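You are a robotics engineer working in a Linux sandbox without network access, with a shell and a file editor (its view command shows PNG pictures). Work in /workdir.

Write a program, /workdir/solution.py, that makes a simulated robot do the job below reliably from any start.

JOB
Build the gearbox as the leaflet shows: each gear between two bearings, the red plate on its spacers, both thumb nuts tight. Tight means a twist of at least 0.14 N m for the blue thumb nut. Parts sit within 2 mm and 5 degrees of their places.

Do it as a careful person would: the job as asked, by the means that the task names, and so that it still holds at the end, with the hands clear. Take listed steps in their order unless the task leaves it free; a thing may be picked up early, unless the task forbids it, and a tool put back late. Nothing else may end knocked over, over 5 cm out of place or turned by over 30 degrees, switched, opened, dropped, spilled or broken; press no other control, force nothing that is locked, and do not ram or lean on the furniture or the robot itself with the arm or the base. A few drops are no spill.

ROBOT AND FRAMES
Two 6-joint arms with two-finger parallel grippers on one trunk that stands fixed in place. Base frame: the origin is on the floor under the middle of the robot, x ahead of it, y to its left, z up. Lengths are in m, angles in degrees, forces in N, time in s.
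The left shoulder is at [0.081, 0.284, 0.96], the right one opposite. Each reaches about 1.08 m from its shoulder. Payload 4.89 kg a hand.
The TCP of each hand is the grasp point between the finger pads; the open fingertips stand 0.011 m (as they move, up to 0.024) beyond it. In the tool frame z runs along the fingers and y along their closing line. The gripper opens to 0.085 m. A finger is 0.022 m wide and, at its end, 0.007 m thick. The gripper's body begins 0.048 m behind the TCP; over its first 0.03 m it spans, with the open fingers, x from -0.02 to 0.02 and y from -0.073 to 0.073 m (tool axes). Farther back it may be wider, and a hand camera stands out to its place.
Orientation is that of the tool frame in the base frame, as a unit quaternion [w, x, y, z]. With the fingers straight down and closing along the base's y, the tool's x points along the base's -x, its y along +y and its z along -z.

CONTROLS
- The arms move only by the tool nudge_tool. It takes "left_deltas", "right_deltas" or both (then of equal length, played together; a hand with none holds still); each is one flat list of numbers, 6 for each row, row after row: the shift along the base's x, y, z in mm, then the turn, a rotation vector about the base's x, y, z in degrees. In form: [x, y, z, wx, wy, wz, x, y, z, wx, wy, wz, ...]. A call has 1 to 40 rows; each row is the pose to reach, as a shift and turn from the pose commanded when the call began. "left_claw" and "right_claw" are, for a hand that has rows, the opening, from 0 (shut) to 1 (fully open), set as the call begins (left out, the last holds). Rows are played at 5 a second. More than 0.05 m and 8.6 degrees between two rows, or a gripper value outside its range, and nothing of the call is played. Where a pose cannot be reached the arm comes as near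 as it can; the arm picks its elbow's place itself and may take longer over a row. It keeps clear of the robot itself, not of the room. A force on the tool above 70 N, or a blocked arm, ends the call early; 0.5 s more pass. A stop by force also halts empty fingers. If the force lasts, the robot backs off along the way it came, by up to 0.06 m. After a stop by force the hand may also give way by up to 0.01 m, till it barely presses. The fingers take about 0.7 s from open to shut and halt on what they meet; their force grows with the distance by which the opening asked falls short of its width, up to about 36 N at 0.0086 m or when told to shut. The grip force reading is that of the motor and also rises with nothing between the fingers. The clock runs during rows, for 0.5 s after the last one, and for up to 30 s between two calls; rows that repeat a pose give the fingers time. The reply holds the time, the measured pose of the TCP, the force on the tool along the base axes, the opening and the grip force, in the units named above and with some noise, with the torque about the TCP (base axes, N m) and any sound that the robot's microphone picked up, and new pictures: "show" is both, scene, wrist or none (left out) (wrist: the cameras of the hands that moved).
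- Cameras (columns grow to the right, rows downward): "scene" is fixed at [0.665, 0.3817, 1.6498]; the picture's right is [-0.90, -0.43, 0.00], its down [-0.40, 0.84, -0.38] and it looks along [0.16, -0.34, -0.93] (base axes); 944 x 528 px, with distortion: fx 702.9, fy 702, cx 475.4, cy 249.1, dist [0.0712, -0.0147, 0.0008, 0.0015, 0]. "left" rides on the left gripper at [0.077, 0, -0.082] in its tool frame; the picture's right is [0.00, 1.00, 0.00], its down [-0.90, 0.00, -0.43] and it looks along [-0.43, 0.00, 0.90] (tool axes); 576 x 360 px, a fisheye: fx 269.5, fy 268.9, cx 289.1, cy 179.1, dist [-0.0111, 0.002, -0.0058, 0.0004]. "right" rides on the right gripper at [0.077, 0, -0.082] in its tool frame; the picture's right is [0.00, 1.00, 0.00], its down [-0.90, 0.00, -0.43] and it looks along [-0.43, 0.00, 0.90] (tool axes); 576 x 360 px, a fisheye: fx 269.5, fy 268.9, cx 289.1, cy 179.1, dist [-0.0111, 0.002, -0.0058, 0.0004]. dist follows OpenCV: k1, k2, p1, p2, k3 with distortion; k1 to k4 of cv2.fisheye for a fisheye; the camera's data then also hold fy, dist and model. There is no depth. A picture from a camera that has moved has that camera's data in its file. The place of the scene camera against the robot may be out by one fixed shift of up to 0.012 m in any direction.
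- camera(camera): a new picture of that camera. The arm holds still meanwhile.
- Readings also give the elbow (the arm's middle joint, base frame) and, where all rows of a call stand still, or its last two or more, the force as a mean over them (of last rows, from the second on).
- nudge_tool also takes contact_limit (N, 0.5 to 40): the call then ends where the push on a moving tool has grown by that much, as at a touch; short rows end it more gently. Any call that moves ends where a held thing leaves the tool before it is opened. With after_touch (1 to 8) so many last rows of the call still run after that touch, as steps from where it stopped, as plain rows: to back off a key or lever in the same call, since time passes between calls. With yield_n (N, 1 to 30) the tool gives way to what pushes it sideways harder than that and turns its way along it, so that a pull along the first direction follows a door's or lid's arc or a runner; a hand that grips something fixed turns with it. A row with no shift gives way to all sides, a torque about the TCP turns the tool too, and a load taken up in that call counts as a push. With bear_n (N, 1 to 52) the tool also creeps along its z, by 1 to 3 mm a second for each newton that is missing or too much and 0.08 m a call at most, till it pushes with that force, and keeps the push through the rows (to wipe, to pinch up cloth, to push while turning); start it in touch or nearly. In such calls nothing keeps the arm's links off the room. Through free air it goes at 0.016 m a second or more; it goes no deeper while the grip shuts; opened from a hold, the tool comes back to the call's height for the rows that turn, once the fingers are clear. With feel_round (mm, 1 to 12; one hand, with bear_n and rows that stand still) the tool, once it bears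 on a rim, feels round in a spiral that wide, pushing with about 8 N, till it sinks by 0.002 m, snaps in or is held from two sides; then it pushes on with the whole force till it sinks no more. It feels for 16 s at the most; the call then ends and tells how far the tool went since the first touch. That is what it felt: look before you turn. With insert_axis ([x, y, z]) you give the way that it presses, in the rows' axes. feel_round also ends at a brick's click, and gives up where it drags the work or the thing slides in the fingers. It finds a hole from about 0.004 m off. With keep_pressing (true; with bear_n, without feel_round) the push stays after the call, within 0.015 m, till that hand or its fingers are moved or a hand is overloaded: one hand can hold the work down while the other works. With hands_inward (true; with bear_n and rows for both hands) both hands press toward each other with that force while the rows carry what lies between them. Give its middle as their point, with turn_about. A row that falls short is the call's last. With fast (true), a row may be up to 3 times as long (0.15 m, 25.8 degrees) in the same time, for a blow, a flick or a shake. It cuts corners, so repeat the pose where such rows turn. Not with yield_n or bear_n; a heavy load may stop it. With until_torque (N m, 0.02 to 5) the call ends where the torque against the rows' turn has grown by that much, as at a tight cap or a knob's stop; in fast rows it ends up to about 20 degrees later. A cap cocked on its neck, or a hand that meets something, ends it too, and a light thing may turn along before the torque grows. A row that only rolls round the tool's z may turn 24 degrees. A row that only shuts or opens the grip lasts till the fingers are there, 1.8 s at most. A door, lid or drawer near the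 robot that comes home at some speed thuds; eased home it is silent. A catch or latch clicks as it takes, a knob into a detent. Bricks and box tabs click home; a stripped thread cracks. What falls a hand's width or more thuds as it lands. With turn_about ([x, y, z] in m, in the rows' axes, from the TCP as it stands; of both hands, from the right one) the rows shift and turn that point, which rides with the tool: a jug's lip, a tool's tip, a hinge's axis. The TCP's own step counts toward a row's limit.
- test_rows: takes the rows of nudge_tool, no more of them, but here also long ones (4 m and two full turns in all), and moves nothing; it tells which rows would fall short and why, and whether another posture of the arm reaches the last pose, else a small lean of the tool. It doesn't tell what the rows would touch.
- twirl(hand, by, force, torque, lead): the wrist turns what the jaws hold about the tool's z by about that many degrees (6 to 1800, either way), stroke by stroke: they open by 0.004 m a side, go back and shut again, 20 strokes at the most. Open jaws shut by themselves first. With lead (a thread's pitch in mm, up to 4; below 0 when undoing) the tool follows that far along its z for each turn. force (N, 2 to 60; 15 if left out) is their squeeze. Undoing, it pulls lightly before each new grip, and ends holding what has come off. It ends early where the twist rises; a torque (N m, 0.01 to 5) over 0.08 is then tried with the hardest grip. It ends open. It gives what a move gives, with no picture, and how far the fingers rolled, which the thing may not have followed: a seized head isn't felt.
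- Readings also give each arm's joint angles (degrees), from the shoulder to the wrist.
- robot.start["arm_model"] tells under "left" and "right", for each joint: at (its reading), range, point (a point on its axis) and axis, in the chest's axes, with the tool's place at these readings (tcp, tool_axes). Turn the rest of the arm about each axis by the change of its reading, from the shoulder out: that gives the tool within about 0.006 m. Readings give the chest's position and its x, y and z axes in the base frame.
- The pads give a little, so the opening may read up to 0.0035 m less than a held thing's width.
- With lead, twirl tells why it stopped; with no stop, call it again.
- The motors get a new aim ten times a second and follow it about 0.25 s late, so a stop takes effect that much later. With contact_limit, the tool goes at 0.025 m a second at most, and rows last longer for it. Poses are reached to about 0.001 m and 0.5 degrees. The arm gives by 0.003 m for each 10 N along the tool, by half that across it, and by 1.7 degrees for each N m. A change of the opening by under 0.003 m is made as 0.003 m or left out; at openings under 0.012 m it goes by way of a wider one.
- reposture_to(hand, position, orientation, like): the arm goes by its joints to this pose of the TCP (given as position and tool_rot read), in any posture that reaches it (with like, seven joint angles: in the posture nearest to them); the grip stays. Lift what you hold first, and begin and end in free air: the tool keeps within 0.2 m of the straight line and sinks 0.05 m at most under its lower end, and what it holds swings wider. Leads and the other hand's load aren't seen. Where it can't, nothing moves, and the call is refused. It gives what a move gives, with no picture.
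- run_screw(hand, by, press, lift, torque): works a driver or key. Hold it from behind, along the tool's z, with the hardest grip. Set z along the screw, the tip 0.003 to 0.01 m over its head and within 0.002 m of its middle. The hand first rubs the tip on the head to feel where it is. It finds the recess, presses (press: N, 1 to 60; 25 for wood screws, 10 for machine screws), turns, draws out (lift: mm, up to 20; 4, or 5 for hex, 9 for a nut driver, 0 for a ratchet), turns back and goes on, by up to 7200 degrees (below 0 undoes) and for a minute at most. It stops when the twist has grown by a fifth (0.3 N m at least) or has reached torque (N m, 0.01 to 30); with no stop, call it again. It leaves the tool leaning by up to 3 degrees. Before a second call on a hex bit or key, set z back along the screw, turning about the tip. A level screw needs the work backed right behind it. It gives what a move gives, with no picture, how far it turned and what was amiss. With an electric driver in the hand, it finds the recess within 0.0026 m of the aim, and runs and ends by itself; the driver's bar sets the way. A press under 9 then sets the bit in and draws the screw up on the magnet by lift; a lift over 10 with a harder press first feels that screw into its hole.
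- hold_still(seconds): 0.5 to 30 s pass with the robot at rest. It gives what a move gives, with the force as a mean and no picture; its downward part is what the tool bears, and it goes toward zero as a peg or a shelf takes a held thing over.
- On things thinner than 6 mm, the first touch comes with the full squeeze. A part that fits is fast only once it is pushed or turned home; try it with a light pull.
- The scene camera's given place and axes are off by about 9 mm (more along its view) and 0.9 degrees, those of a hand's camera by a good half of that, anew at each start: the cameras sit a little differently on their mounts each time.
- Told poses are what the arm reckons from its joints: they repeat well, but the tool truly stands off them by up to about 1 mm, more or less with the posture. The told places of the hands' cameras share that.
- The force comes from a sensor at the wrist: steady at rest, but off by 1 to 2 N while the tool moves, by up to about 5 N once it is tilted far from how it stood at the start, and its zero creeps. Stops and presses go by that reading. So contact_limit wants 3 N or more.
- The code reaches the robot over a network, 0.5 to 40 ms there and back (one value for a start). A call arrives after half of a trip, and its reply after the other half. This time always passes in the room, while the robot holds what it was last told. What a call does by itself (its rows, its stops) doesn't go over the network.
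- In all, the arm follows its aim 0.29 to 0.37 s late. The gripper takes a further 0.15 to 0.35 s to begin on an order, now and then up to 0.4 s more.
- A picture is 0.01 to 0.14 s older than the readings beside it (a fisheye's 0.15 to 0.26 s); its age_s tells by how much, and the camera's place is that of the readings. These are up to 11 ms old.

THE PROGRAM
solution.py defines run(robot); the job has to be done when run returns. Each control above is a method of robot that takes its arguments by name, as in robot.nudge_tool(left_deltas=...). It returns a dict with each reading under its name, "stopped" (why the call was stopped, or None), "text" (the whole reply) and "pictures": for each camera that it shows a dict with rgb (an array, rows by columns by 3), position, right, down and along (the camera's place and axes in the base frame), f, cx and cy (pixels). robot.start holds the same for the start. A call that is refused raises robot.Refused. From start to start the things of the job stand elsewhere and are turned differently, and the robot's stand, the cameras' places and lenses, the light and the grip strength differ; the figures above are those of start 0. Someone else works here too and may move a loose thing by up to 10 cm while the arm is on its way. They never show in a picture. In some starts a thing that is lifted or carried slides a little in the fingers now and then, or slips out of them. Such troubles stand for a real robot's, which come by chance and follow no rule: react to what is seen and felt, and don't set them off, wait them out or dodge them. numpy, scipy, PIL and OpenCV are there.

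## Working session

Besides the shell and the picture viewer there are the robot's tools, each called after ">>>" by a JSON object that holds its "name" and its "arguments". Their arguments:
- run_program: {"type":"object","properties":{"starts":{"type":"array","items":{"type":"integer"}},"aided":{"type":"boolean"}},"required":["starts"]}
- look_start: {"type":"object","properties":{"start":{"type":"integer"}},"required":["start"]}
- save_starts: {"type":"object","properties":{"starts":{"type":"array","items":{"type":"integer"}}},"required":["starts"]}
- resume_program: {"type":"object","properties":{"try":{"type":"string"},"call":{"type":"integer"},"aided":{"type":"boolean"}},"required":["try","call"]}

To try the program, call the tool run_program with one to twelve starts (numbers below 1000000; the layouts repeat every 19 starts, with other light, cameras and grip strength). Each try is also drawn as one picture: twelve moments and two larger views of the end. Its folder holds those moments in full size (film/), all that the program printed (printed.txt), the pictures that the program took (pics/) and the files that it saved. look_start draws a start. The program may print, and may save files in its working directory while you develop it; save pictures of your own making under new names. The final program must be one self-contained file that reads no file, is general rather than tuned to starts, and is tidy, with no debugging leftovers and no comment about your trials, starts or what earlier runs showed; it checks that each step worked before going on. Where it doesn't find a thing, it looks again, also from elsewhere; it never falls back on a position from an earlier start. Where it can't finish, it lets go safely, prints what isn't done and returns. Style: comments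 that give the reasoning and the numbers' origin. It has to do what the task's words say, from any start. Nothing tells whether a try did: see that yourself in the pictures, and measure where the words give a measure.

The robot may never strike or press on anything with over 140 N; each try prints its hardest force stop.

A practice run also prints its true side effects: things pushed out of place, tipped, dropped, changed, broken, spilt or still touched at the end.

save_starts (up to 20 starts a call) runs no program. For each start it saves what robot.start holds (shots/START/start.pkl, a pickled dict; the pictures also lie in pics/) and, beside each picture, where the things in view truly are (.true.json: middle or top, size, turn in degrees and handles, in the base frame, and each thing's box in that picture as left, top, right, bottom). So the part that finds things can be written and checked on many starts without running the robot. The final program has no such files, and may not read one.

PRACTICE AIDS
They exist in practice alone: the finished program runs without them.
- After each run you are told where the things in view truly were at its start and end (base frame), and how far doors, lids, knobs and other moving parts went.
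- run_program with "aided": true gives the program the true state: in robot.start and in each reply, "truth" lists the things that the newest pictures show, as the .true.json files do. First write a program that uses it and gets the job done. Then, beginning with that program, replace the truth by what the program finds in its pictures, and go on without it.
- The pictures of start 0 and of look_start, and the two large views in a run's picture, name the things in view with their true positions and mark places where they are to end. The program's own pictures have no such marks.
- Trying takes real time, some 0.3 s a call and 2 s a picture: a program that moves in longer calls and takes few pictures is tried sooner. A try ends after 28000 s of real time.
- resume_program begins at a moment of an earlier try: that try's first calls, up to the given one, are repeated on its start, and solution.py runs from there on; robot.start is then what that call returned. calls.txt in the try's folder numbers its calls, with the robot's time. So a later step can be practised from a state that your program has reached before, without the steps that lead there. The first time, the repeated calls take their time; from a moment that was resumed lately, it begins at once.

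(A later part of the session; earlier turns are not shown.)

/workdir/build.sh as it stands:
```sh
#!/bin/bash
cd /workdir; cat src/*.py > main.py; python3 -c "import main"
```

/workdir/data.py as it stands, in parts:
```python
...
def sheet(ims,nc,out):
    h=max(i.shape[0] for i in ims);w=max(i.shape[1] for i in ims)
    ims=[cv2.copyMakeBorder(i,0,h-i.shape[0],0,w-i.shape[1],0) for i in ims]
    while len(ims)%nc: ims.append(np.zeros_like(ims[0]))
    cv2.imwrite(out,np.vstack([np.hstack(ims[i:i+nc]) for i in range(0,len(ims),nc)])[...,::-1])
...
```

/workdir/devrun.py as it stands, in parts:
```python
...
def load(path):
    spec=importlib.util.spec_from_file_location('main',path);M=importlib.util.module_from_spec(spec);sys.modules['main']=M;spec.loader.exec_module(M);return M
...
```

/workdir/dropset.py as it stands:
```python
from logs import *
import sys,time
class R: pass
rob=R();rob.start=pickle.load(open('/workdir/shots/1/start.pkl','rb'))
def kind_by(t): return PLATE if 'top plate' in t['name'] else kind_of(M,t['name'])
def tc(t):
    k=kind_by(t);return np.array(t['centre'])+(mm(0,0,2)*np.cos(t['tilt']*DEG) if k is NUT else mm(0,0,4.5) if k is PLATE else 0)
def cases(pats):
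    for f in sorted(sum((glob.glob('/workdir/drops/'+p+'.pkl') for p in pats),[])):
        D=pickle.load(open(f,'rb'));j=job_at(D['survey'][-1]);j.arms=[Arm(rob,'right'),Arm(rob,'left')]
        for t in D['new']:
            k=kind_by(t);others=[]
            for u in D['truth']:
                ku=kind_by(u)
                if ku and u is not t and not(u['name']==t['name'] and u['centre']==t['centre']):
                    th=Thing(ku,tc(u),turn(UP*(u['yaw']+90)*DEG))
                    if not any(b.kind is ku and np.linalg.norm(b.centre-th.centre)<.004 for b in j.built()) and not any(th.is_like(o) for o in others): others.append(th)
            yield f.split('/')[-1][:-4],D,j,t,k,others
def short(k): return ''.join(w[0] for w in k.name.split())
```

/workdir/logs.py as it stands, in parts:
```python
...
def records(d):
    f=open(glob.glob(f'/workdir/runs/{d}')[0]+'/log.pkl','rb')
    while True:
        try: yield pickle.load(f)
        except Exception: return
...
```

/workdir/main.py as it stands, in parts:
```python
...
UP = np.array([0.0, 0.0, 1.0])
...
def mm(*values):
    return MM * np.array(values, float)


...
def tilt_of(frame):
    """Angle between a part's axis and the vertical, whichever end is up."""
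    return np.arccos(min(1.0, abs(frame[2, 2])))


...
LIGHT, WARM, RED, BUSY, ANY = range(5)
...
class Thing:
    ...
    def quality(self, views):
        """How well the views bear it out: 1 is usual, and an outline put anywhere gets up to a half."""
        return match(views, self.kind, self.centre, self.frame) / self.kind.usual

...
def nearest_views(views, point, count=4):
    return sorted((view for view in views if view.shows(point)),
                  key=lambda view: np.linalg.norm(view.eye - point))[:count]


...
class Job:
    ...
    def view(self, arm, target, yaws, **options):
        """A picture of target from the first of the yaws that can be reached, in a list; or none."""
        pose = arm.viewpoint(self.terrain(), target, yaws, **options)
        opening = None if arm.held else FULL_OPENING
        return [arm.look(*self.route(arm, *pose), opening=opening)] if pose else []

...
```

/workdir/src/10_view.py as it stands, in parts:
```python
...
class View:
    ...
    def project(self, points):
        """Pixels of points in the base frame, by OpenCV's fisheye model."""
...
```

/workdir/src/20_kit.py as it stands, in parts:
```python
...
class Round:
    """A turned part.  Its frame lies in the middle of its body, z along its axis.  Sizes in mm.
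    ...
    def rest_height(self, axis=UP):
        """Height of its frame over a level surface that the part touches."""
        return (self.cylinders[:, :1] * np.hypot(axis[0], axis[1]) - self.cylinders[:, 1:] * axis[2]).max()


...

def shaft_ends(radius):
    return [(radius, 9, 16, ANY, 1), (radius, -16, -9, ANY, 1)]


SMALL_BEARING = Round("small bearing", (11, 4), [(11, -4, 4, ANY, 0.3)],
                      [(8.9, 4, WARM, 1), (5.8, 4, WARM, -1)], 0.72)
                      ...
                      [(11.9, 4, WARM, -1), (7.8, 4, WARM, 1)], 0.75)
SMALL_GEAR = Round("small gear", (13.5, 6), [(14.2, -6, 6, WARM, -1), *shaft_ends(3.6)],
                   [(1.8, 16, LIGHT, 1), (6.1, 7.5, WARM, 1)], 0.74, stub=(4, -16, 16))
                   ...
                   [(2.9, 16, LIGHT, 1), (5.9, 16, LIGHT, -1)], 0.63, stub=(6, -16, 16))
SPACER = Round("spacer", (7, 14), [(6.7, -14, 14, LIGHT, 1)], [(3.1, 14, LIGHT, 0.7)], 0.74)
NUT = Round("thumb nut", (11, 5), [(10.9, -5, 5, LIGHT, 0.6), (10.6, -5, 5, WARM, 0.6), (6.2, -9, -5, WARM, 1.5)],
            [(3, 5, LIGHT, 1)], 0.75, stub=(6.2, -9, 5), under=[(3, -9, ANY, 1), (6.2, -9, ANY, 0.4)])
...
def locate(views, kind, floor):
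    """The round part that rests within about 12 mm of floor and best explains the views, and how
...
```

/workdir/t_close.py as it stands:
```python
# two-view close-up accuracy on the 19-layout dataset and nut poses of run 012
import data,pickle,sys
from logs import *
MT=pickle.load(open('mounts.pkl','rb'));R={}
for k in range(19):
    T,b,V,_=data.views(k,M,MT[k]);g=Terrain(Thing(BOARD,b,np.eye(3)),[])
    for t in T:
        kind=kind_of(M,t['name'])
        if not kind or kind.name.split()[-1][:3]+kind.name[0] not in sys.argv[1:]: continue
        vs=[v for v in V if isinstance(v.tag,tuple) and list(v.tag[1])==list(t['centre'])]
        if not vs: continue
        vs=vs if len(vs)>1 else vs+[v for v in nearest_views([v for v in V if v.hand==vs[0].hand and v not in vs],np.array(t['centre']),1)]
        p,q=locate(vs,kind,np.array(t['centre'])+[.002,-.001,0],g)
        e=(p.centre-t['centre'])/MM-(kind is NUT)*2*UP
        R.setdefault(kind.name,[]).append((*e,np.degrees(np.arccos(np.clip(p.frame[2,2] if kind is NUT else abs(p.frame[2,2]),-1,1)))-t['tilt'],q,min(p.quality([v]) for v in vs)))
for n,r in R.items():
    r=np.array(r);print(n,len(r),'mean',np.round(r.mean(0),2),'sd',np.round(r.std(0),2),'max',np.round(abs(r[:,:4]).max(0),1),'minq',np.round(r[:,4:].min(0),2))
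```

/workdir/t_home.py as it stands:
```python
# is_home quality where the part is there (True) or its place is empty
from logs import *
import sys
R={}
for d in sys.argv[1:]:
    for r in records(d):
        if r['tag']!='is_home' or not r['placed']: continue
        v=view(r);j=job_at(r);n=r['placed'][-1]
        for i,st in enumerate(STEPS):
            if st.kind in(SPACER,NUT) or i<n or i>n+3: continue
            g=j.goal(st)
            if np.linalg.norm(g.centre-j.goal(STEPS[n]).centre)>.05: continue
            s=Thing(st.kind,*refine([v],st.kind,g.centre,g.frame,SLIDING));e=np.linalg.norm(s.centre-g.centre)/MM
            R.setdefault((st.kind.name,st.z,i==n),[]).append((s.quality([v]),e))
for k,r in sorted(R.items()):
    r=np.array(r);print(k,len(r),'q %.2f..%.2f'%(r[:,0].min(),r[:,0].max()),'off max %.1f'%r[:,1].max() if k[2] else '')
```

```bash
cd /workdir && export OMP_NUM_THREADS=1 OPENBLAS_NUM_THREADS=1 && python3 - <<'EOF'
import re
p='src/20_kit.py';s=open(p).read()
old=s[s.index('def shaft_ends(radius):'):s.index('SMALL_BEARING = ')]
s=s.replace(old,'''def shaft_ends(radius, cue, weight):
    return [(radius, 9, 16, cue, weight), (radius, -16, -9, cue, weight)]


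''')
old=s[s.index('SMALL_GEAR = '):s.index('SPACER = ')]
s=s.replace(old,'''SMALL_GEAR = Round("small gear", (13.5, 6), [(14.2, -6, 6, WARM, -1), *shaft_ends(4, BUSY, -0.4)],
                   [(1.8, 16, LIGHT, 0.6), (5.8, 6.5, WARM, 1)], 0.72, stub=(4, -16, 16))
# The medium gear has the board's colour, and shows by its teeth.
MEDIUM_GEAR = Round("medium gear", (18.5, 6),
                    [(21.2, -6, 6, BUSY, -1), (19.3, -6, 6, ANY, 1), *shaft_ends(4, BUSY, -1)],
                    [(1.8, 16, LIGHT, 1.5), (6, 6, LIGHT, 1), (6.3, 6, BUSY, -1), (17, 6, BUSY, 1),
                     (18.7, 6, ANY, 1)], 0.42, stub=(4, -16, 16))
# The large gear is dark, but a lamp's sheen can make it brighter than the board.
LARGE_GEAR = Round("large gear", (26.5, 6),
                   [(27.4, -6, 6, LIGHT, 0.5), (27.4, -6, 6, ANY, 0.5), *shaft_ends(5.6, ANY, 1)],
                   [(2.9, 16, LIGHT, 1), (5.9, 16, LIGHT, -1)], 0.63, stub=(6, -16, 16))
''')
open(p,'w').write(s)
s=open('t_close.py').read()
s=s.replace("p,q=locate(vs,kind,np.array(t['centre'])+[.002,-.001,0],g)","p,q=locate(vs,kind,np.array(t['centre'])+[.002,-.001,0]-kind.rest_height()*UP+(kind is NUT)*mm(0,0,2))")
open('t_close.py','w').write(s)
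EOF
./build.sh; time python3 t_close.py geam geas geal; cat t_survey.py; ls runs | tr '\n' ' '
```

```text
small gear 19 mean [ 0.03 -0.06 -0.01  0.08  1.05  1.  ] sd [0.28 0.49 0.86 0.35 0.05 0.06] max [0.6 1.2 2.5 1.6] minq [0.89 0.79]
medium gear 19 mean [-0.19 -0.05  0.01  0.    0.79  0.66] sd [0.25 0.4  0.92 0.   0.07 0.07] max [0.6 1.  2.3 0. ] minq [0.67 0.54]
large gear 19 mean [ 0.09  0.2  -0.67  0.01  0.99  0.93] sd [0.38 0.47 0.79 0.22 0.08 0.09] max [0.8 1.1 2.  0.8] minq [0.78 0.64]
from logs import *
import sys,time
for d in sys.argv[1:]:
    rs=first_survey(d);V=[view(r) for r in rs];j=job_at(rs[-1]);t0=time.time()
    Q={};ol=M.locate
    def loc(*a):
        p,q=ol(*a);Q.setdefault(p.kind,[]).append((p,q));return p,q
    M.locate=loc;j.recognise(V);M.locate=ol
    T=start_truth(d);line=d[4:]
    for kind in SEARCH_ORDER:
        tr=[t for t in T if kind_of(M,t['name']) is kind];line+=' |'+kind.name[0]+kind.name.split()[-1][0];false=(0,'')
        for p,q in Q[kind]:
            t=min(tr,key=lambda t:np.linalg.norm(t['centre']-p.centre));e=np.linalg.norm(t['centre']-p.centre+(kind is NUT)*mm(0,0,2))/MM;dt=tilt_of(p.frame)/DEG-t['tilt']
            if p in j.loose: line+=' %.2f'%q+('WRONG' if e>12 else '' if e<2.5 and abs(dt)<6 else '(%.1f,%d)'%(e,dt))
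            elif e>12: false=max(false,(q,'B' if abs(p.centre-j.base.centre)[0]<.04 and abs(p.centre-j.base.centre)[1]<.095 else ''))
        line+=' x%.1f%s'%false
    pl=[t for t in T if 'top plate' in t['name']][0]
    print(line,np.round((j.loose[0].centre-pl['centre'])/MM),'%.0f'%(yaw_of(j.loose[0].frame)/DEG),'%.0fs'%(time.time()-t0),flush=True)
002_start1 003_start1 004_start1 005_start1 006_start1 007_start1 008_start18 008_start2 008_start4 008_start7 009_start0 009_start1 009_start10 009_start3 009_start5 009_start6 009_start8 009_start9 010_start11 010_start12 010_start13 010_start14 010_start15 010_start16 010_start17 011_start2 011_start7 012_start1 012_start18 012_start2 012_start7 013_start1 013_start10 013_start18 013_start2 013_start3 013_start4 013_start5 013_start7 014_start4 015_start4 016_start4 017_start4 018_start2 019_start2 020_start2 021_start2 022_start0 022_start11 022_start12 022_start13 022_start14 022_start15 022_start16 022_start17 022_start6 022_start8 022_start9 023_start6 024_start11 024_start19 024_start20 024_start21 024_start22 024_start23 024_start24 024_start25 024_start26 024_start27 024_start28 024_start6 025_start29 025_start30 025_start31 025_start32 025_start33 025_start34 025_start35 025_start36 025_start37 025_start38 025_start39 025_start40 026_start1 026_start10 026_start11 026_start12 026_start2 026_start3 026_start4 026_start5 026_start6 026_start7 026_start8 026_start9 
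real	0m28.365s
user	0m29.795s
sys	0m1.040s
```

```bash
cd /workdir && export OMP_NUM_THREADS=1 OPENBLAS_NUM_THREADS=1 && cat > t_insp.py <<'EOF'
# quality of inspect views in logged aided runs: t_insp.py KINDSHORT RUNGLOB...
from dropset import *
want=sys.argv[1].split(',')
for d in sorted(sum((glob.glob('/workdir/runs/'+g) for g in sys.argv[2:]),[])):
    d=d.split('/')[-1]
    if not glob.glob(f'/workdir/runs/{d}/log.pkl'): continue
    rs=[r for r in records(d) if r['tag']=='inspect'];line=d
    for a,b in zip(rs,rs[1:]):
        if b['n']-a['n']>2 or a['hand']!=b['hand'] or not b['truth']: continue
        v=view(b);ray=v.frame@np.array([-np.sin(25*DEG),0,np.cos(25*DEG)]);aim=v.eye+ray*(v.eye[2]-.76)/-ray[2]
        T=[t for t in b['truth'] if kind_by(t) and kind_by(t) is not PLATE]
        if not T: continue
        t=min(T,key=lambda t:np.linalg.norm((tc(t)-aim)[:2]));k=kind_by(t)
        if short(k) not in want or np.linalg.norm((tc(t)-aim)[:2])>.015: continue
        V=[view(a),v];p,q=locate(V,k,np.r_[tc(t)[:2]+[.001,-.001],tc(t)[2]-k.rest_height(np.array([np.sin(t['tilt']*DEG),0,np.cos(t['tilt']*DEG)]))])
        e=(p.centre-tc(t))/MM
        line+=' | %s t%d q%.2f/%.2f e%s d%d'%(short(k),t['tilt'],q,p.quality(V[1:]),np.round(e,1),tilt_of(p.frame)/DEG-min(t['tilt'],180-t['tilt']))
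    print(line,flush=True)
EOF
time python3 t_insp.py mg '024_*' '026_*' '022_*'
```

```text
022_start0 | mg t0 q0.90/0.94 e[ 0.5 -0.  -0.4] d0
022_start11 | mg t0 q0.76/0.82 e[-0.6  0.6 -0.2] d0
022_start12 | mg t0 q0.88/0.96 e[-0.2  0.1 -0.2] d0
022_start13 | mg t0 q0.85/0.75 e[0.2 0.  1.4] d0
022_start14 | mg t0 q0.83/0.92 e[0.2 0.5 0.7] d0
022_start15 | mg t0 q0.86/0.89 e[-0.6  0.9  0.5] d0
022_start16 | mg t0 q0.80/0.85 e[ 0.4 -0.4 -0.4] d0
022_start17 | mg t0 q0.83/0.88 e[-0.1  0.6  0.3] d0
022_start6
022_start8 | mg t0 q0.88/0.94 e[-0.5  0.8  0.2] d0
022_start9 | mg t0 q0.92/0.91 e[ 0.1 -0.1  0.9] d0
024_start11 | mg t0 q0.77/0.86 e[-1.1  0.1  0.1] d0
024_start19 | mg t0 q0.83/0.87 e[ 0.4 -0.1  1.1] d0
024_start20 | mg t0 q0.85/0.92 e[ 0.1 -0.4 -0.3] d0
024_start21 | mg t0 q0.72/0.84 e[-0.6 -0.6  0.7] d0
024_start22 | mg t0 q0.80/0.86 e[-0.   0.5  0.6] d0
024_start23 | mg t0 q0.98/1.05 e[ 0.3 -0.4  1.1] d0
024_start24 | mg t0 q0.88/0.98 e[-0.3  0.  -0.1] d0
024_start25 | mg t0 q0.99/0.99 e[-0.3  0.1 -0.3] d0
024_start26 | mg t0 q0.85/0.91 e[ 0.2 -0.6  0.2] d0
024_start27 | mg t0 q0.90/0.95 e[-0.3  0.2  1.1] d0
024_start28 | mg t0 q0.91/0.86 e[-0.3  0.1 -0. ] d0
024_start6 | mg t0 q0.92/0.99 e[-0.1 -0.4 -0.1] d0
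026_start1 | mg t0 q0.84/0.92 e[0.1 0.2 0.3] d0 | mg t146 q0.98/0.85 e[-0.1  0.2 -0.6] d-1
026_start10 | mg t0 q0.92/1.00 e[ 0.1 -0.4  0.1] d0
026_start11 | mg t0 q0.79/0.84 e[-1.1 -0.1 -0.4] d0
026_start12 | mg t0 q0.88/0.85 e[0.1 0.1 0.1] d0
026_start2 | mg t0 q0.96/0.94 e[0.1 0.2 0.6] d0
026_start3 | mg t0 q0.82/0.92 e[ 0.2 -1.2  0.4] d0
026_start4 | mg t0 q0.86/0.77 e[-1.2  0.5 -0.4] d0 | mg t49 q0.85/0.66 e[-1.2  1.3 -0.5] d0
026_start5 | mg t0 q1.01/1.02 e[-0.1 -0.4 -0.8] d0
026_start6 | mg t0 q0.87/0.93 e[ 0.  -0.2  0. ] d0
026_start7 | mg t0 q0.95/0.90 e[ 0.2 -0.4 -0.2] d0 | mg t146 q0.97/0.97 e[0.9 0.1 0.6] d1 | mg t34 q1.15/1.28 e[-0.4  0.5  1.2] d0
026_start8 | mg t2 q0.88/1.01 e[-0.2  0.8  0. ] d-2 | mg t0 q0.83/0.92 e[-1.3  0.6  0.5] d0
026_start9 | mg t0 q0.90/0.88 e[ 0.1 -0.5  0.5] d0
real	0m38.288s
user	0m38.891s
sys	0m2.315s
```

```bash
cd /workdir && export OMP_NUM_THREADS=1 OPENBLAS_NUM_THREADS=1 && sed -i 's/(18.7, 6, ANY, 1)\], 0.42/(18.7, 6, ANY, 1)], 0.39/' src/20_kit.py && ./build.sh && ls runs/025_start29 && time python3 t_home.py 024_start19 024_start2{0,1,2,3,4,5,6,7,8} 022_start1{1,2,3,4,5,6,7}; time python3 t_survey.py 024_start19 024_start2{0,1,2,3,4,5,6,7,8} 026_start10 022_start1{1,2,3,4,5,6,7}
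```

```text
calls.txt
film
film.png
pics
printed.txt
solution.py
('large bearing', 4, True) 21 q 0.95..1.06 off max 1.2
('large bearing', 30, False) 38 q -0.09..0.36 
('large bearing', 30, True) 16 q 1.00..1.06 off max 0.8
('large gear', 17, False) 20 q -0.01..0.18 
('large gear', 17, True) 18 q 0.66..0.96 off max 2.0
('medium gear', 17, False) 69 q -0.14..0.45 
('medium gear', 17, True) 20 q 0.56..0.91 off max 1.0
('red plate', 37, False) 16 q 0.03..0.13 
('red plate', 37, True) 16 q 1.18..1.26 off max 1.7
('small bearing', 4, False) 38 q 0.04..0.34 
('small bearing', 4, True) 48 q 0.96..1.06 off max 1.3
('small bearing', 30, False) 68 q -0.12..0.30 
('small bearing', 30, True) 34 q 0.93..1.04 off max 1.0
('small gear', 17, False) 68 q -0.04..0.33 
('small gear', 17, True) 16 q 0.87..1.06 off max 1.3
start19 |sg 1.01 x0.3 |lb 1.00 0.97 x0.5 |tn 0.99 1.01 x0.5 |sb 1.07 1.07 1.07 1.04 x0.3 |lg 0.95 x0.3 |ss 0.98 0.90 x0.5 |mg 1.08 x0.4 [-0. -0.  5.] -0 18s
start20 |sg 0.97 x0.3 |lb 0.88 0.99 x0.3 |tn 0.97 1.00 x0.5 |sb 1.01 1.02 1.00 1.01 x0.4 |lg 0.78 x0.2 |ss 0.94 0.89 x0.4 |mg 1.10 x0.5 [ 1. -1.  3.] 0 20s
start21 |sg 1.00 x0.3 |lb 0.98 1.08 x0.3 |tn 0.96 0.99 x0.6 |sb 0.99 0.99 0.93 0.94 x0.4 |lg 1.01 x0.3 |ss 1.06 1.01 x0.4 |mg 1.07 x0.3 [-1. -0.  4.] 0 19s
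start22 |sg 0.79 x0.3 |lb 1.01 1.08 x0.3 |tn 1.04 1.01 x0.4 |sb 1.04 1.03 1.01 0.96 x0.4 |lg 0.98 x0.2 |ss 1.11 1.05 x0.5 |mg 0.95 x0.3 [-0.  1.  5.] -0 20s
start23 |sg 0.88 x0.3 |lb 0.98 0.96 x0.2B |tn 1.02 1.01 x0.6 |sb 1.04 1.02 1.05 0.89 x0.4 |lg 0.81 x0.3 |ss 0.98 0.80 x0.5 |mg 1.27 x0.4 [0. 0. 5.] -0 33s
start24 |sg 0.95 x0.3 |lb 1.00 0.94 x0.3 |tn 0.99 0.98 x0.5 |sb 1.02 1.01 0.91 0.90 x0.3 |lg 0.82 x0.3 |ss 0.93 0.96(2.9,0) x0.4 |mg 1.02 x0.4B [-0.  1.  4.] 0 20s
start25 |sg 1.04 x0.3 |lb 0.93 1.02 x0.3 |tn 1.02 1.07 x0.5 |sb 1.08 1.07 1.05 1.04 x0.4 |lg 0.99 x0.3 |ss 1.05 1.04 x0.4 |mg 1.21 x0.5 [ 0. -0.  3.] -0 18s
start26 |sg 0.75 x0.3 |lb 0.91 1.04 x0.3 |tn 0.99 0.96 x0.5 |sb 0.79 0.77 0.76 0.81 x0.2 |lg 1.03 x0.2 |ss 1.04 1.01 x0.5 |mg 1.14 x0.7 [-1. -1.  5.] -0 23s
start27 |sg 0.80 x0.3 |lb 0.86 0.97 x0.3B |tn 1.01 0.94 x0.4 |sb 0.94 0.90 0.89 0.93 x0.4 |lg 0.76 x0.3 |ss 0.94 0.92 x0.5 |mg 1.11 x0.4 [-0.  0.  4.] 0 22s
start28 |sg 0.83 x0.4 |lb 1.04 1.05 x0.4 |tn 1.02 1.00 x0.6 |sb 1.01 0.99 0.97 0.96 x0.4 |lg 0.94 x0.3 |ss 1.03 1.00 x0.4 |mg 1.21 x0.3 [-0. -0.  4.] -0 19s
start10 |sg 0.73 x0.3 |lb 1.06 0.95 x0.4 |tn 1.04 1.05 x0.5 |sb 0.95 0.98 0.96 0.95 x0.3 |lg 0.94 x0.3 |ss 1.04 0.94 x0.5 |mg 1.01 x0.5 [ 0. -0.  5.] -0 35s
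start11 |sg 1.02 x0.4 |lb 0.92 1.01 x0.4 |tn 0.97 1.01 x0.6 |sb 0.95 0.91 0.76 0.93 x0.4 |lg 0.95 x0.3 |ss 0.96 0.93 x0.5 |mg 1.09 x0.4 [-2.  1.  5.] -0 18s
start12 |sg 1.02 x0.3 |lb 1.05 1.04 x0.3 |tn 1.02 1.05 x0.6 |sb 1.04 1.04 1.03 1.02 x0.4 |lg 0.90 x0.2 |ss 1.10 1.06 x0.4 |mg 1.21 x0.4 [-0. -0.  4.] -0 18s
start13 |sg 0.99 x0.3 |lb 1.05 1.07 x0.4 |tn 1.01 1.08 x0.4 |sb 1.07 1.05 1.04 0.98 x0.3 |lg 0.99 x0.3 |ss 1.09 1.09 x0.5 |mg 1.04 x0.7 [ 1. -0.  5.] 0 19s
start14 |sg 0.97 x0.4 |lb 1.05 1.07 x0.2B |tn 1.08 1.08 x0.5 |sb 1.09 1.08 0.98 1.06 x0.4 |lg 1.05 x0.3 |ss 1.10 1.10 x0.6 |mg 1.18 x0.4 [-0.  0.  5.] 0 18s
start15 |sg 0.81 x0.3 |lb 1.05 1.04 x0.4 |tn 1.06 0.94 x0.5 |sb 0.83 0.82 0.74 0.82 x0.4 |lg 0.78 x0.3 |ss 0.95 0.78 x0.5 |mg 1.05 x0.3B [-1.  1.  3.] 0 38s
start16 |sg 1.03 x0.3 |lb 1.05 1.04 x0.2B |tn 1.05 1.06 x0.3 |sb 1.05 1.06 0.96 1.03 x0.4 |lg 0.94 x0.2 |ss 1.09 1.04 x0.6 |mg 1.12 x0.5 [-0. -1.  4.] 0 20s
start17 |sg 1.04 x0.3 |lb 1.04 0.96 x0.3B |tn 1.04 0.96 x0.5 |sb 0.89 0.93 0.93 0.96 x0.4 |lg 0.87 x0.3 |ss 1.06 1.05 x0.4 |mg 1.08 x0.4 [-0.  0.  4.] 0 23s
real	0m7.637s
user	0m7.062s
sys	0m0.567s

real	6m48.853s
user	7m4.997s
sys	0m6.522s
```

```bash
cd /workdir && export OMP_NUM_THREADS=1 OPENBLAS_NUM_THREADS=1 && cat >> t_home.py <<'EOF'
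for k,r in sorted(R.items()):
    if 'gear' in k[0]:
        r=np.array(r);print(k,np.round(r[np.argsort(r[:,0]*(1 if k[2] else -1))[:6]],2).tolist())
EOF
python3 t_home.py 024_start19 024_start2{0,1,2,3,4,5,6,7,8} 022_start1{1,2,3,4,5,6,7} 026_start{1,2,3,4,5,6,7,8,9,10,11,12} 2>&1 | tail -22
```

```text
('large bearing', 4, True) 42 q 0.95..1.06 off max 1.2
('large bearing', 30, False) 110 q -0.09..0.36 
('large bearing', 30, True) 44 q 0.98..1.08 off max 1.3
('large gear', 17, False) 55 q -0.01..0.21 
('large gear', 17, True) 55 q 0.05..0.96 off max 2.6
('medium gear', 17, False) 157 q -0.14..0.47 
('medium gear', 17, True) 55 q 0.56..1.09 off max 1.5
('red plate', 37, False) 22 q 0.03..0.15 
('red plate', 37, True) 20 q 1.18..1.26 off max 1.7
('small bearing', 4, False) 78 q 0.04..1.06 
('small bearing', 4, True) 115 q 0.63..1.07 off max 1.3
('small bearing', 30, False) 154 q -0.12..1.02 
('small bearing', 30, True) 49 q 0.93..1.04 off max 1.8
('small gear', 17, False) 170 q -0.04..1.06 
('small gear', 17, True) 28 q 0.67..1.06 off max 1.3
('large gear', 17, False) [[0.21, 4.55], [0.19, 4.04], [0.18, 4.28], [0.18, 4.7], [0.18, 3.59], [0.17, 4.65]]
('large gear', 17, True) [[0.05, 0.56], [0.13, 2.21], [0.16, 2.62], [0.18, 2.52], [0.25, 0.44], [0.28, 0.7]]
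('medium gear', 17, False) [[0.47, 0.83], [0.45, 1.31], [0.42, 1.23], [0.4, 0.82], [0.39, 1.61], [0.38, 1.25]]
('medium gear', 17, True) [[0.56, 0.26], [0.59, 0.72], [0.6, 0.56], [0.63, 0.51], [0.64, 0.69], [0.65, 0.52]]
('small gear', 17, False) [[1.06, 0.83], [0.38, 3.7], [0.35, 2.86], [0.33, 1.81], [0.33, 3.38], [0.28, 2.03]]
('small gear', 17, True) [[0.67, 0.93], [0.68, 1.01], [0.83, 0.47], [0.87, 1.03], [0.87, 0.81], [0.9, 0.45]]
```

```bash
cd /workdir && cat mk_true.py mk_drops.py t_last.py; python3 -c "
import pickle;d=pickle.load(open('drops_true.pkl','rb'));print(len(d));print(list(d.items())[0])"; for k in 1 4 5 6 7 9 10 12; do echo == $k; grep PRINT runs/026_start$k/events.txt | tail -12 | cut -c1-110; done
```

```text
# true poses (azimuth fitted) of tilted things
from dropset import *
import os
out=pickle.load(open('drops_true.pkl','rb')) if os.path.exists('drops_true.pkl') else {}
ims=[]
for name,D,j,t,k,others in cases(sys.argv[1:] or ['*']):
    key=(name,t['name'],tuple(t['centre']));c=tc(t)
    if key in out: continue
    rs=sorted(D['survey'],key=lambda r:np.linalg.norm(r['place']+r['frame']@r['mount'][0]-c))[:6]
    V=nearest_views([view(r) for r in rs],c)
    tilt=t['tilt'] if not k.either_way else min(t['tilt'],abs(180-t['tilt']))
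    best=(-9,)
    for f in leaning(tilt,36 if 3<tilt<177 else 1):
        cc,ff=refine(V,k,c,f,FREE[:3],(1.5,1,1))
        s=match(V,k,cc,ff)-np.linalg.norm(cc-c)/MM*.02
        if s>best[0]: best=(s,cc,ff)
    cc,ff=refine(V,k,best[1],best[2],LEVEL if 3<tilt<177 else FREE[:3],(1.5,1,1))
    out[key]=(cc,ff)
    if tilt>5:
        print(name,short(k),tilt,'q %.2f'%Thing(k,cc,ff).quality(V),np.round((cc-c)/MM,1))
        if 'gear' in k.name or k is NUT:
            for v in V: ims.append(draw(M,v,k,cc,ff,40,180))
            cv2.putText(ims[-4],name[4:],(2,14),0,.5,(255,255,0),1)
pickle.dump(out,open('drops_true.pkl','wb'));sheet(ims,8,'v/pics.png')
# collects, for every survey after the first, the truth of parts that lie differently than at the survey before
from logs import *
import sys,os
def kind_by(t):
    n=t['name']
    return PLATE if 'top plate' in n else kind_of(M,n)
for d in sorted(sum((glob.glob('runs/'+g) for g in sys.argv[1:]),[])):
    d=d[5:];rs=list(records(d));groups=[];cur=[]
    for r in rs+[dict(tag='')]:
        if r['tag']=='survey' and len(cur)<12: cur.append(r)
        else:
            if cur: groups.append(cur)
            cur=[r] if r['tag']=='survey' else []
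    prev=truth_of(groups[0]);known=list(prev)
    for g in groups[1:]:
        T=truth_of(g);j=job_at(g[-1]);new=[]
        for t in T:
            k=kind_by(t)
            if not k or k is PLATE: continue
            c=np.array(t['centre'])
            if any(b.kind is k and np.linalg.norm(b.centre-c)<.004 for b in j.built()): continue
            if not any(u['name']==t['name'] and np.linalg.norm(c-u['centre'])<.002 for u in prev): new.append(t)
        prev=T
        if new:
            after=[r for r in rs if g[-1]['n']<r['n']<=g[-1]['n']+5 and r['tag']=='inspect']
            pickle.dump(dict(d=d,survey=g,inspect=after,new=new,truth=T),open('drops/%s_%03d.pkl'%(d,g[0]['n']),'wb'))
# crops of the nearest views of the last survey about a point
from logs import *
import sys
ims=[]
for a in sys.argv[1:]:
    d,c=a.split(':');c=mm(*map(float,c.split(',')))
    rs=[r for r in records(d) if r['tag']=='survey'][-24:]
    rs.sort(key=lambda r:np.linalg.norm(r['place']+r['frame']@r['mount'][0]-c))
    k=0
    for r in rs:
        v=view(r)
        if not v.shows(c): continue
        u=v.project(c);im=cv2.getRectSubPix(v.rgb,(110,110),(float(u[0]),float(u[1])))
        im=np.uint8(255*(cv2.resize(im,(300,300),interpolation=cv2.INTER_CUBIC)/255.)**0.8)
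        cv2.putText(im,'%s %d'%(d[4:],r['n']),(5,20),0,.6,(255,255,0),2);ims.append(im);k+=1
        if k==1: print(d,[(t['name'],t['centre'],t['tilt']) for t in r['truth'] or [] if np.linalg.norm(t['centre']-c)<.003])
        if k==4: break
sheet(ims,4,'v/pics.png')
82
(('013_start10_067', 'small sealed bearing', (0.832, 0.23, 0.752)), (array([0.8307582 , 0.22936688, 0.75227056]), array([[1., 0., 0.],
       [0., 1., 0.],
       [0., 0., 1.]])))
== 1
107 323 PRINT trouble: let go on purpose
161 483 PRINT trouble: let go on purpose
201 604 PRINT trouble: let go on purpose
229 680 PRINT trouble: let go on purpose
248 720 PRINT trouble: no large bearing was found that can be gripped
266 780 PRINT trouble: no large bearing was found that can be gripped
287 867 PRINT trouble: the large bearing is not where it was seen
305 906 PRINT trouble: no large bearing was found that can be gripped
323 966 PRINT trouble: no large bearing was found that can be gripped
343 1049 PRINT trouble: the large bearing is not where it was seen
343 1049 PRINT giving up: it failed too often
346 1054 PRINT not done: place large bearing, place small bearing, place small bearing, place spacer, place sp
== 4
133 430 PRINT trouble: the medium gear is not where it was seen
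184 594 PRINT trouble: the right arm was stopped: stopped in row 5 (right hand): the held thing left the tool;
225 715 PRINT trouble: let go on purpose
244 757 PRINT trouble: no large bearing was found that can be gripped
264 854 PRINT trouble: the large bearing can't be gripped as it lies
282 896 PRINT trouble: no large bearing was found that can be gripped
302 991 PRINT trouble: the large bearing is not where it was seen
322 1059 PRINT trouble: the large bearing is not where it was seen
340 1098 PRINT trouble: no large bearing was found that can be gripped
358 1158 PRINT trouble: no large bearing was found that can be gripped
358 1158 PRINT giving up: it failed too often
361 1189 PRINT not done: place large bearing, place small bearing, place small bearing, place spacer, place sp
== 5
64 191 PRINT trouble: let go on purpose
103 306 PRINT trouble: let go on purpose
132 406 PRINT trouble: the fingers did not close on the medium gear
151 450 PRINT trouble: no medium gear was found that can be gripped
169 521 PRINT trouble: no medium gear was found that can be gripped
196 647 PRINT trouble: the fingers did not close on the medium gear
217 728 PRINT trouble: the medium gear is not where it was seen
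235 770 PRINT trouble: no medium gear was found that can be gripped
262 896 PRINT trouble: the fingers did not close on the medium gear
262 896 PRINT giving up: it failed too often
266 905 PRINT not done: place medium gear, place small gear, place large gear, place large bearing, place smal
== 6
213 596 PRINT trouble: let go on purpose
261 715 PRINT trouble: the small bearing did not go in
323 880 PRINT trouble: the right arm was stopped: stopped in row 4 (right hand): the held thing left the tool;
354 954 PRINT trouble: let go on purpose
360 968 PRINT trouble: the right hand met something on its way
381 1012 PRINT trouble: no spacer was found that can be gripped
386 1037 PRINT trouble: the left hand met something on its way
407 1080 PRINT trouble: no spacer was found that can be gripped
412 1106 PRINT trouble: the right hand met something on its way
417 1118 PRINT trouble: the right hand met something on its way
417 1118 PRINT giving up: it failed too often
420 1124 PRINT not done: place spacer, place red plate, place thumb nut, place thumb nut, tighten thumb nut, t
== 7
66 214 PRINT trouble: the fingers did not close on the large bearing
104 320 PRINT trouble: let go on purpose
157 472 PRINT trouble: let go on purpose
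178 550 PRINT trouble: the medium gear is not where it was seen
198 628 PRINT trouble: the medium gear is not where it was seen
218 704 PRINT trouble: the medium gear is not where it was seen
245 794 PRINT trouble: let go on purpose
264 834 PRINT trouble: no medium gear was found that can be gripped
290 955 PRINT trouble: the fingers did not close on the medium gear
319 1053 PRINT trouble: let go on purpose
319 1053 PRINT giving up: it failed too often
323 1060 PRINT not done: place medium gear, place small gear, place large gear, place large bearing, place sma
== 9
85 242 PRINT trouble: the small gear is not where it was seen
109 318 PRINT trouble: let go on purpose
179 519 PRINT trouble: let go on purpose
206 590 PRINT trouble: let go on purpose
233 670 PRINT trouble: the right hand met something on its way
259 759 PRINT trouble: the small bearing is not where it was seen
285 843 PRINT trouble: the right hand met something on its way
316 940 PRINT trouble: let go on purpose
337 1006 PRINT trouble: the small bearing is not where it was seen
355 1045 PRINT trouble: no small bearing was found that can be gripped
355 1045 PRINT giving up: it failed too often
358 1069 PRINT not done: place small bearing, place small bearing, place spacer, place spacer, place red plate
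== 10
52 167 PRINT trouble: the right arm was stopped: stopped in row 7 (right hand): the held thing left the tool; 
79 257 PRINT trouble: let go on purpose
145 443 PRINT trouble: let go on purpose
173 535 PRINT trouble: let go on purpose
201 621 PRINT trouble: let go on purpose
223 699 PRINT trouble: the small gear is not where it was seen
241 740 PRINT trouble: no small gear was found that can be gripped
259 804 PRINT trouble: no small gear was found that can be gripped
277 867 PRINT trouble: no small gear was found that can be gripped
295 934 PRINT trouble: no small gear was found that can be gripped
295 934 PRINT giving up: it failed too often
298 962 PRINT not done: place small gear, place large gear, place large bearing, place small bearing, place sm
== 12
201 594 PRINT trouble: let go on purpose
243 706 PRINT trouble: let go on purpose
338 952 PRINT trouble: let go on purpose
360 995 PRINT trouble: no thumb nut was found that can be gripped
367 1015 PRINT trouble: the left arm was stopped: stopped in row 3 (left hand): the held thing left the tool; 
388 1060 PRINT trouble: no thumb nut was found that can be gripped
410 1122 PRINT trouble: no thumb nut was found that can be gripped
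432 1184 PRINT trouble: no thumb nut was found that can be gripped
454 1247 PRINT trouble: no thumb nut was found that can be gripped
476 1306 PRINT trouble: no thumb nut was found that can be gripped
476 1306 PRINT giving up: it failed too often
479 1324 PRINT not done: place thumb nut, tighten thumb nut, tighten thumb nut
```

```bash
cd /workdir && export OMP_NUM_THREADS=1 OPENBLAS_NUM_THREADS=1 && cat > t_hard.py <<'EOF'
# crops of the hard drop cases
from dropset import *
TR=pickle.load(open('drops_true.pkl','rb'));ims=[]
for name,D,j,t,k,others in cases(sys.argv[1:]):
    c=tc(t);rs=sorted(D['survey'],key=lambda r:np.linalg.norm(r['place']+r['frame']@r['mount'][0]-c))
    V=nearest_views([view(r) for r in rs[:5]],c,2)
    for v in V:
        u=v.project(c);im=cv2.getRectSubPix(v.rgb,(120,120),(float(u[0]),float(u[1])))
        im=np.uint8(255*(cv2.resize(im,(300,300),interpolation=cv2.INTER_CUBIC)/255.)**0.8)
        cv2.putText(im,'%s %s %d'%(name[4:],short(k),t['tilt']),(5,20),0,.55,(255,255,0),2);ims.append(im)
sheet(ims,6,'v/pics.png')
EOF
python3 t_hard.py 026_start1_236 026_start4_232 026_start5_110 026_start6_192 026_start6_369 026_start9_213 026_start9_323 026_start10_208 026_start7_252 026_start11_071 026_start4_097
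```

```text
(no output)
```

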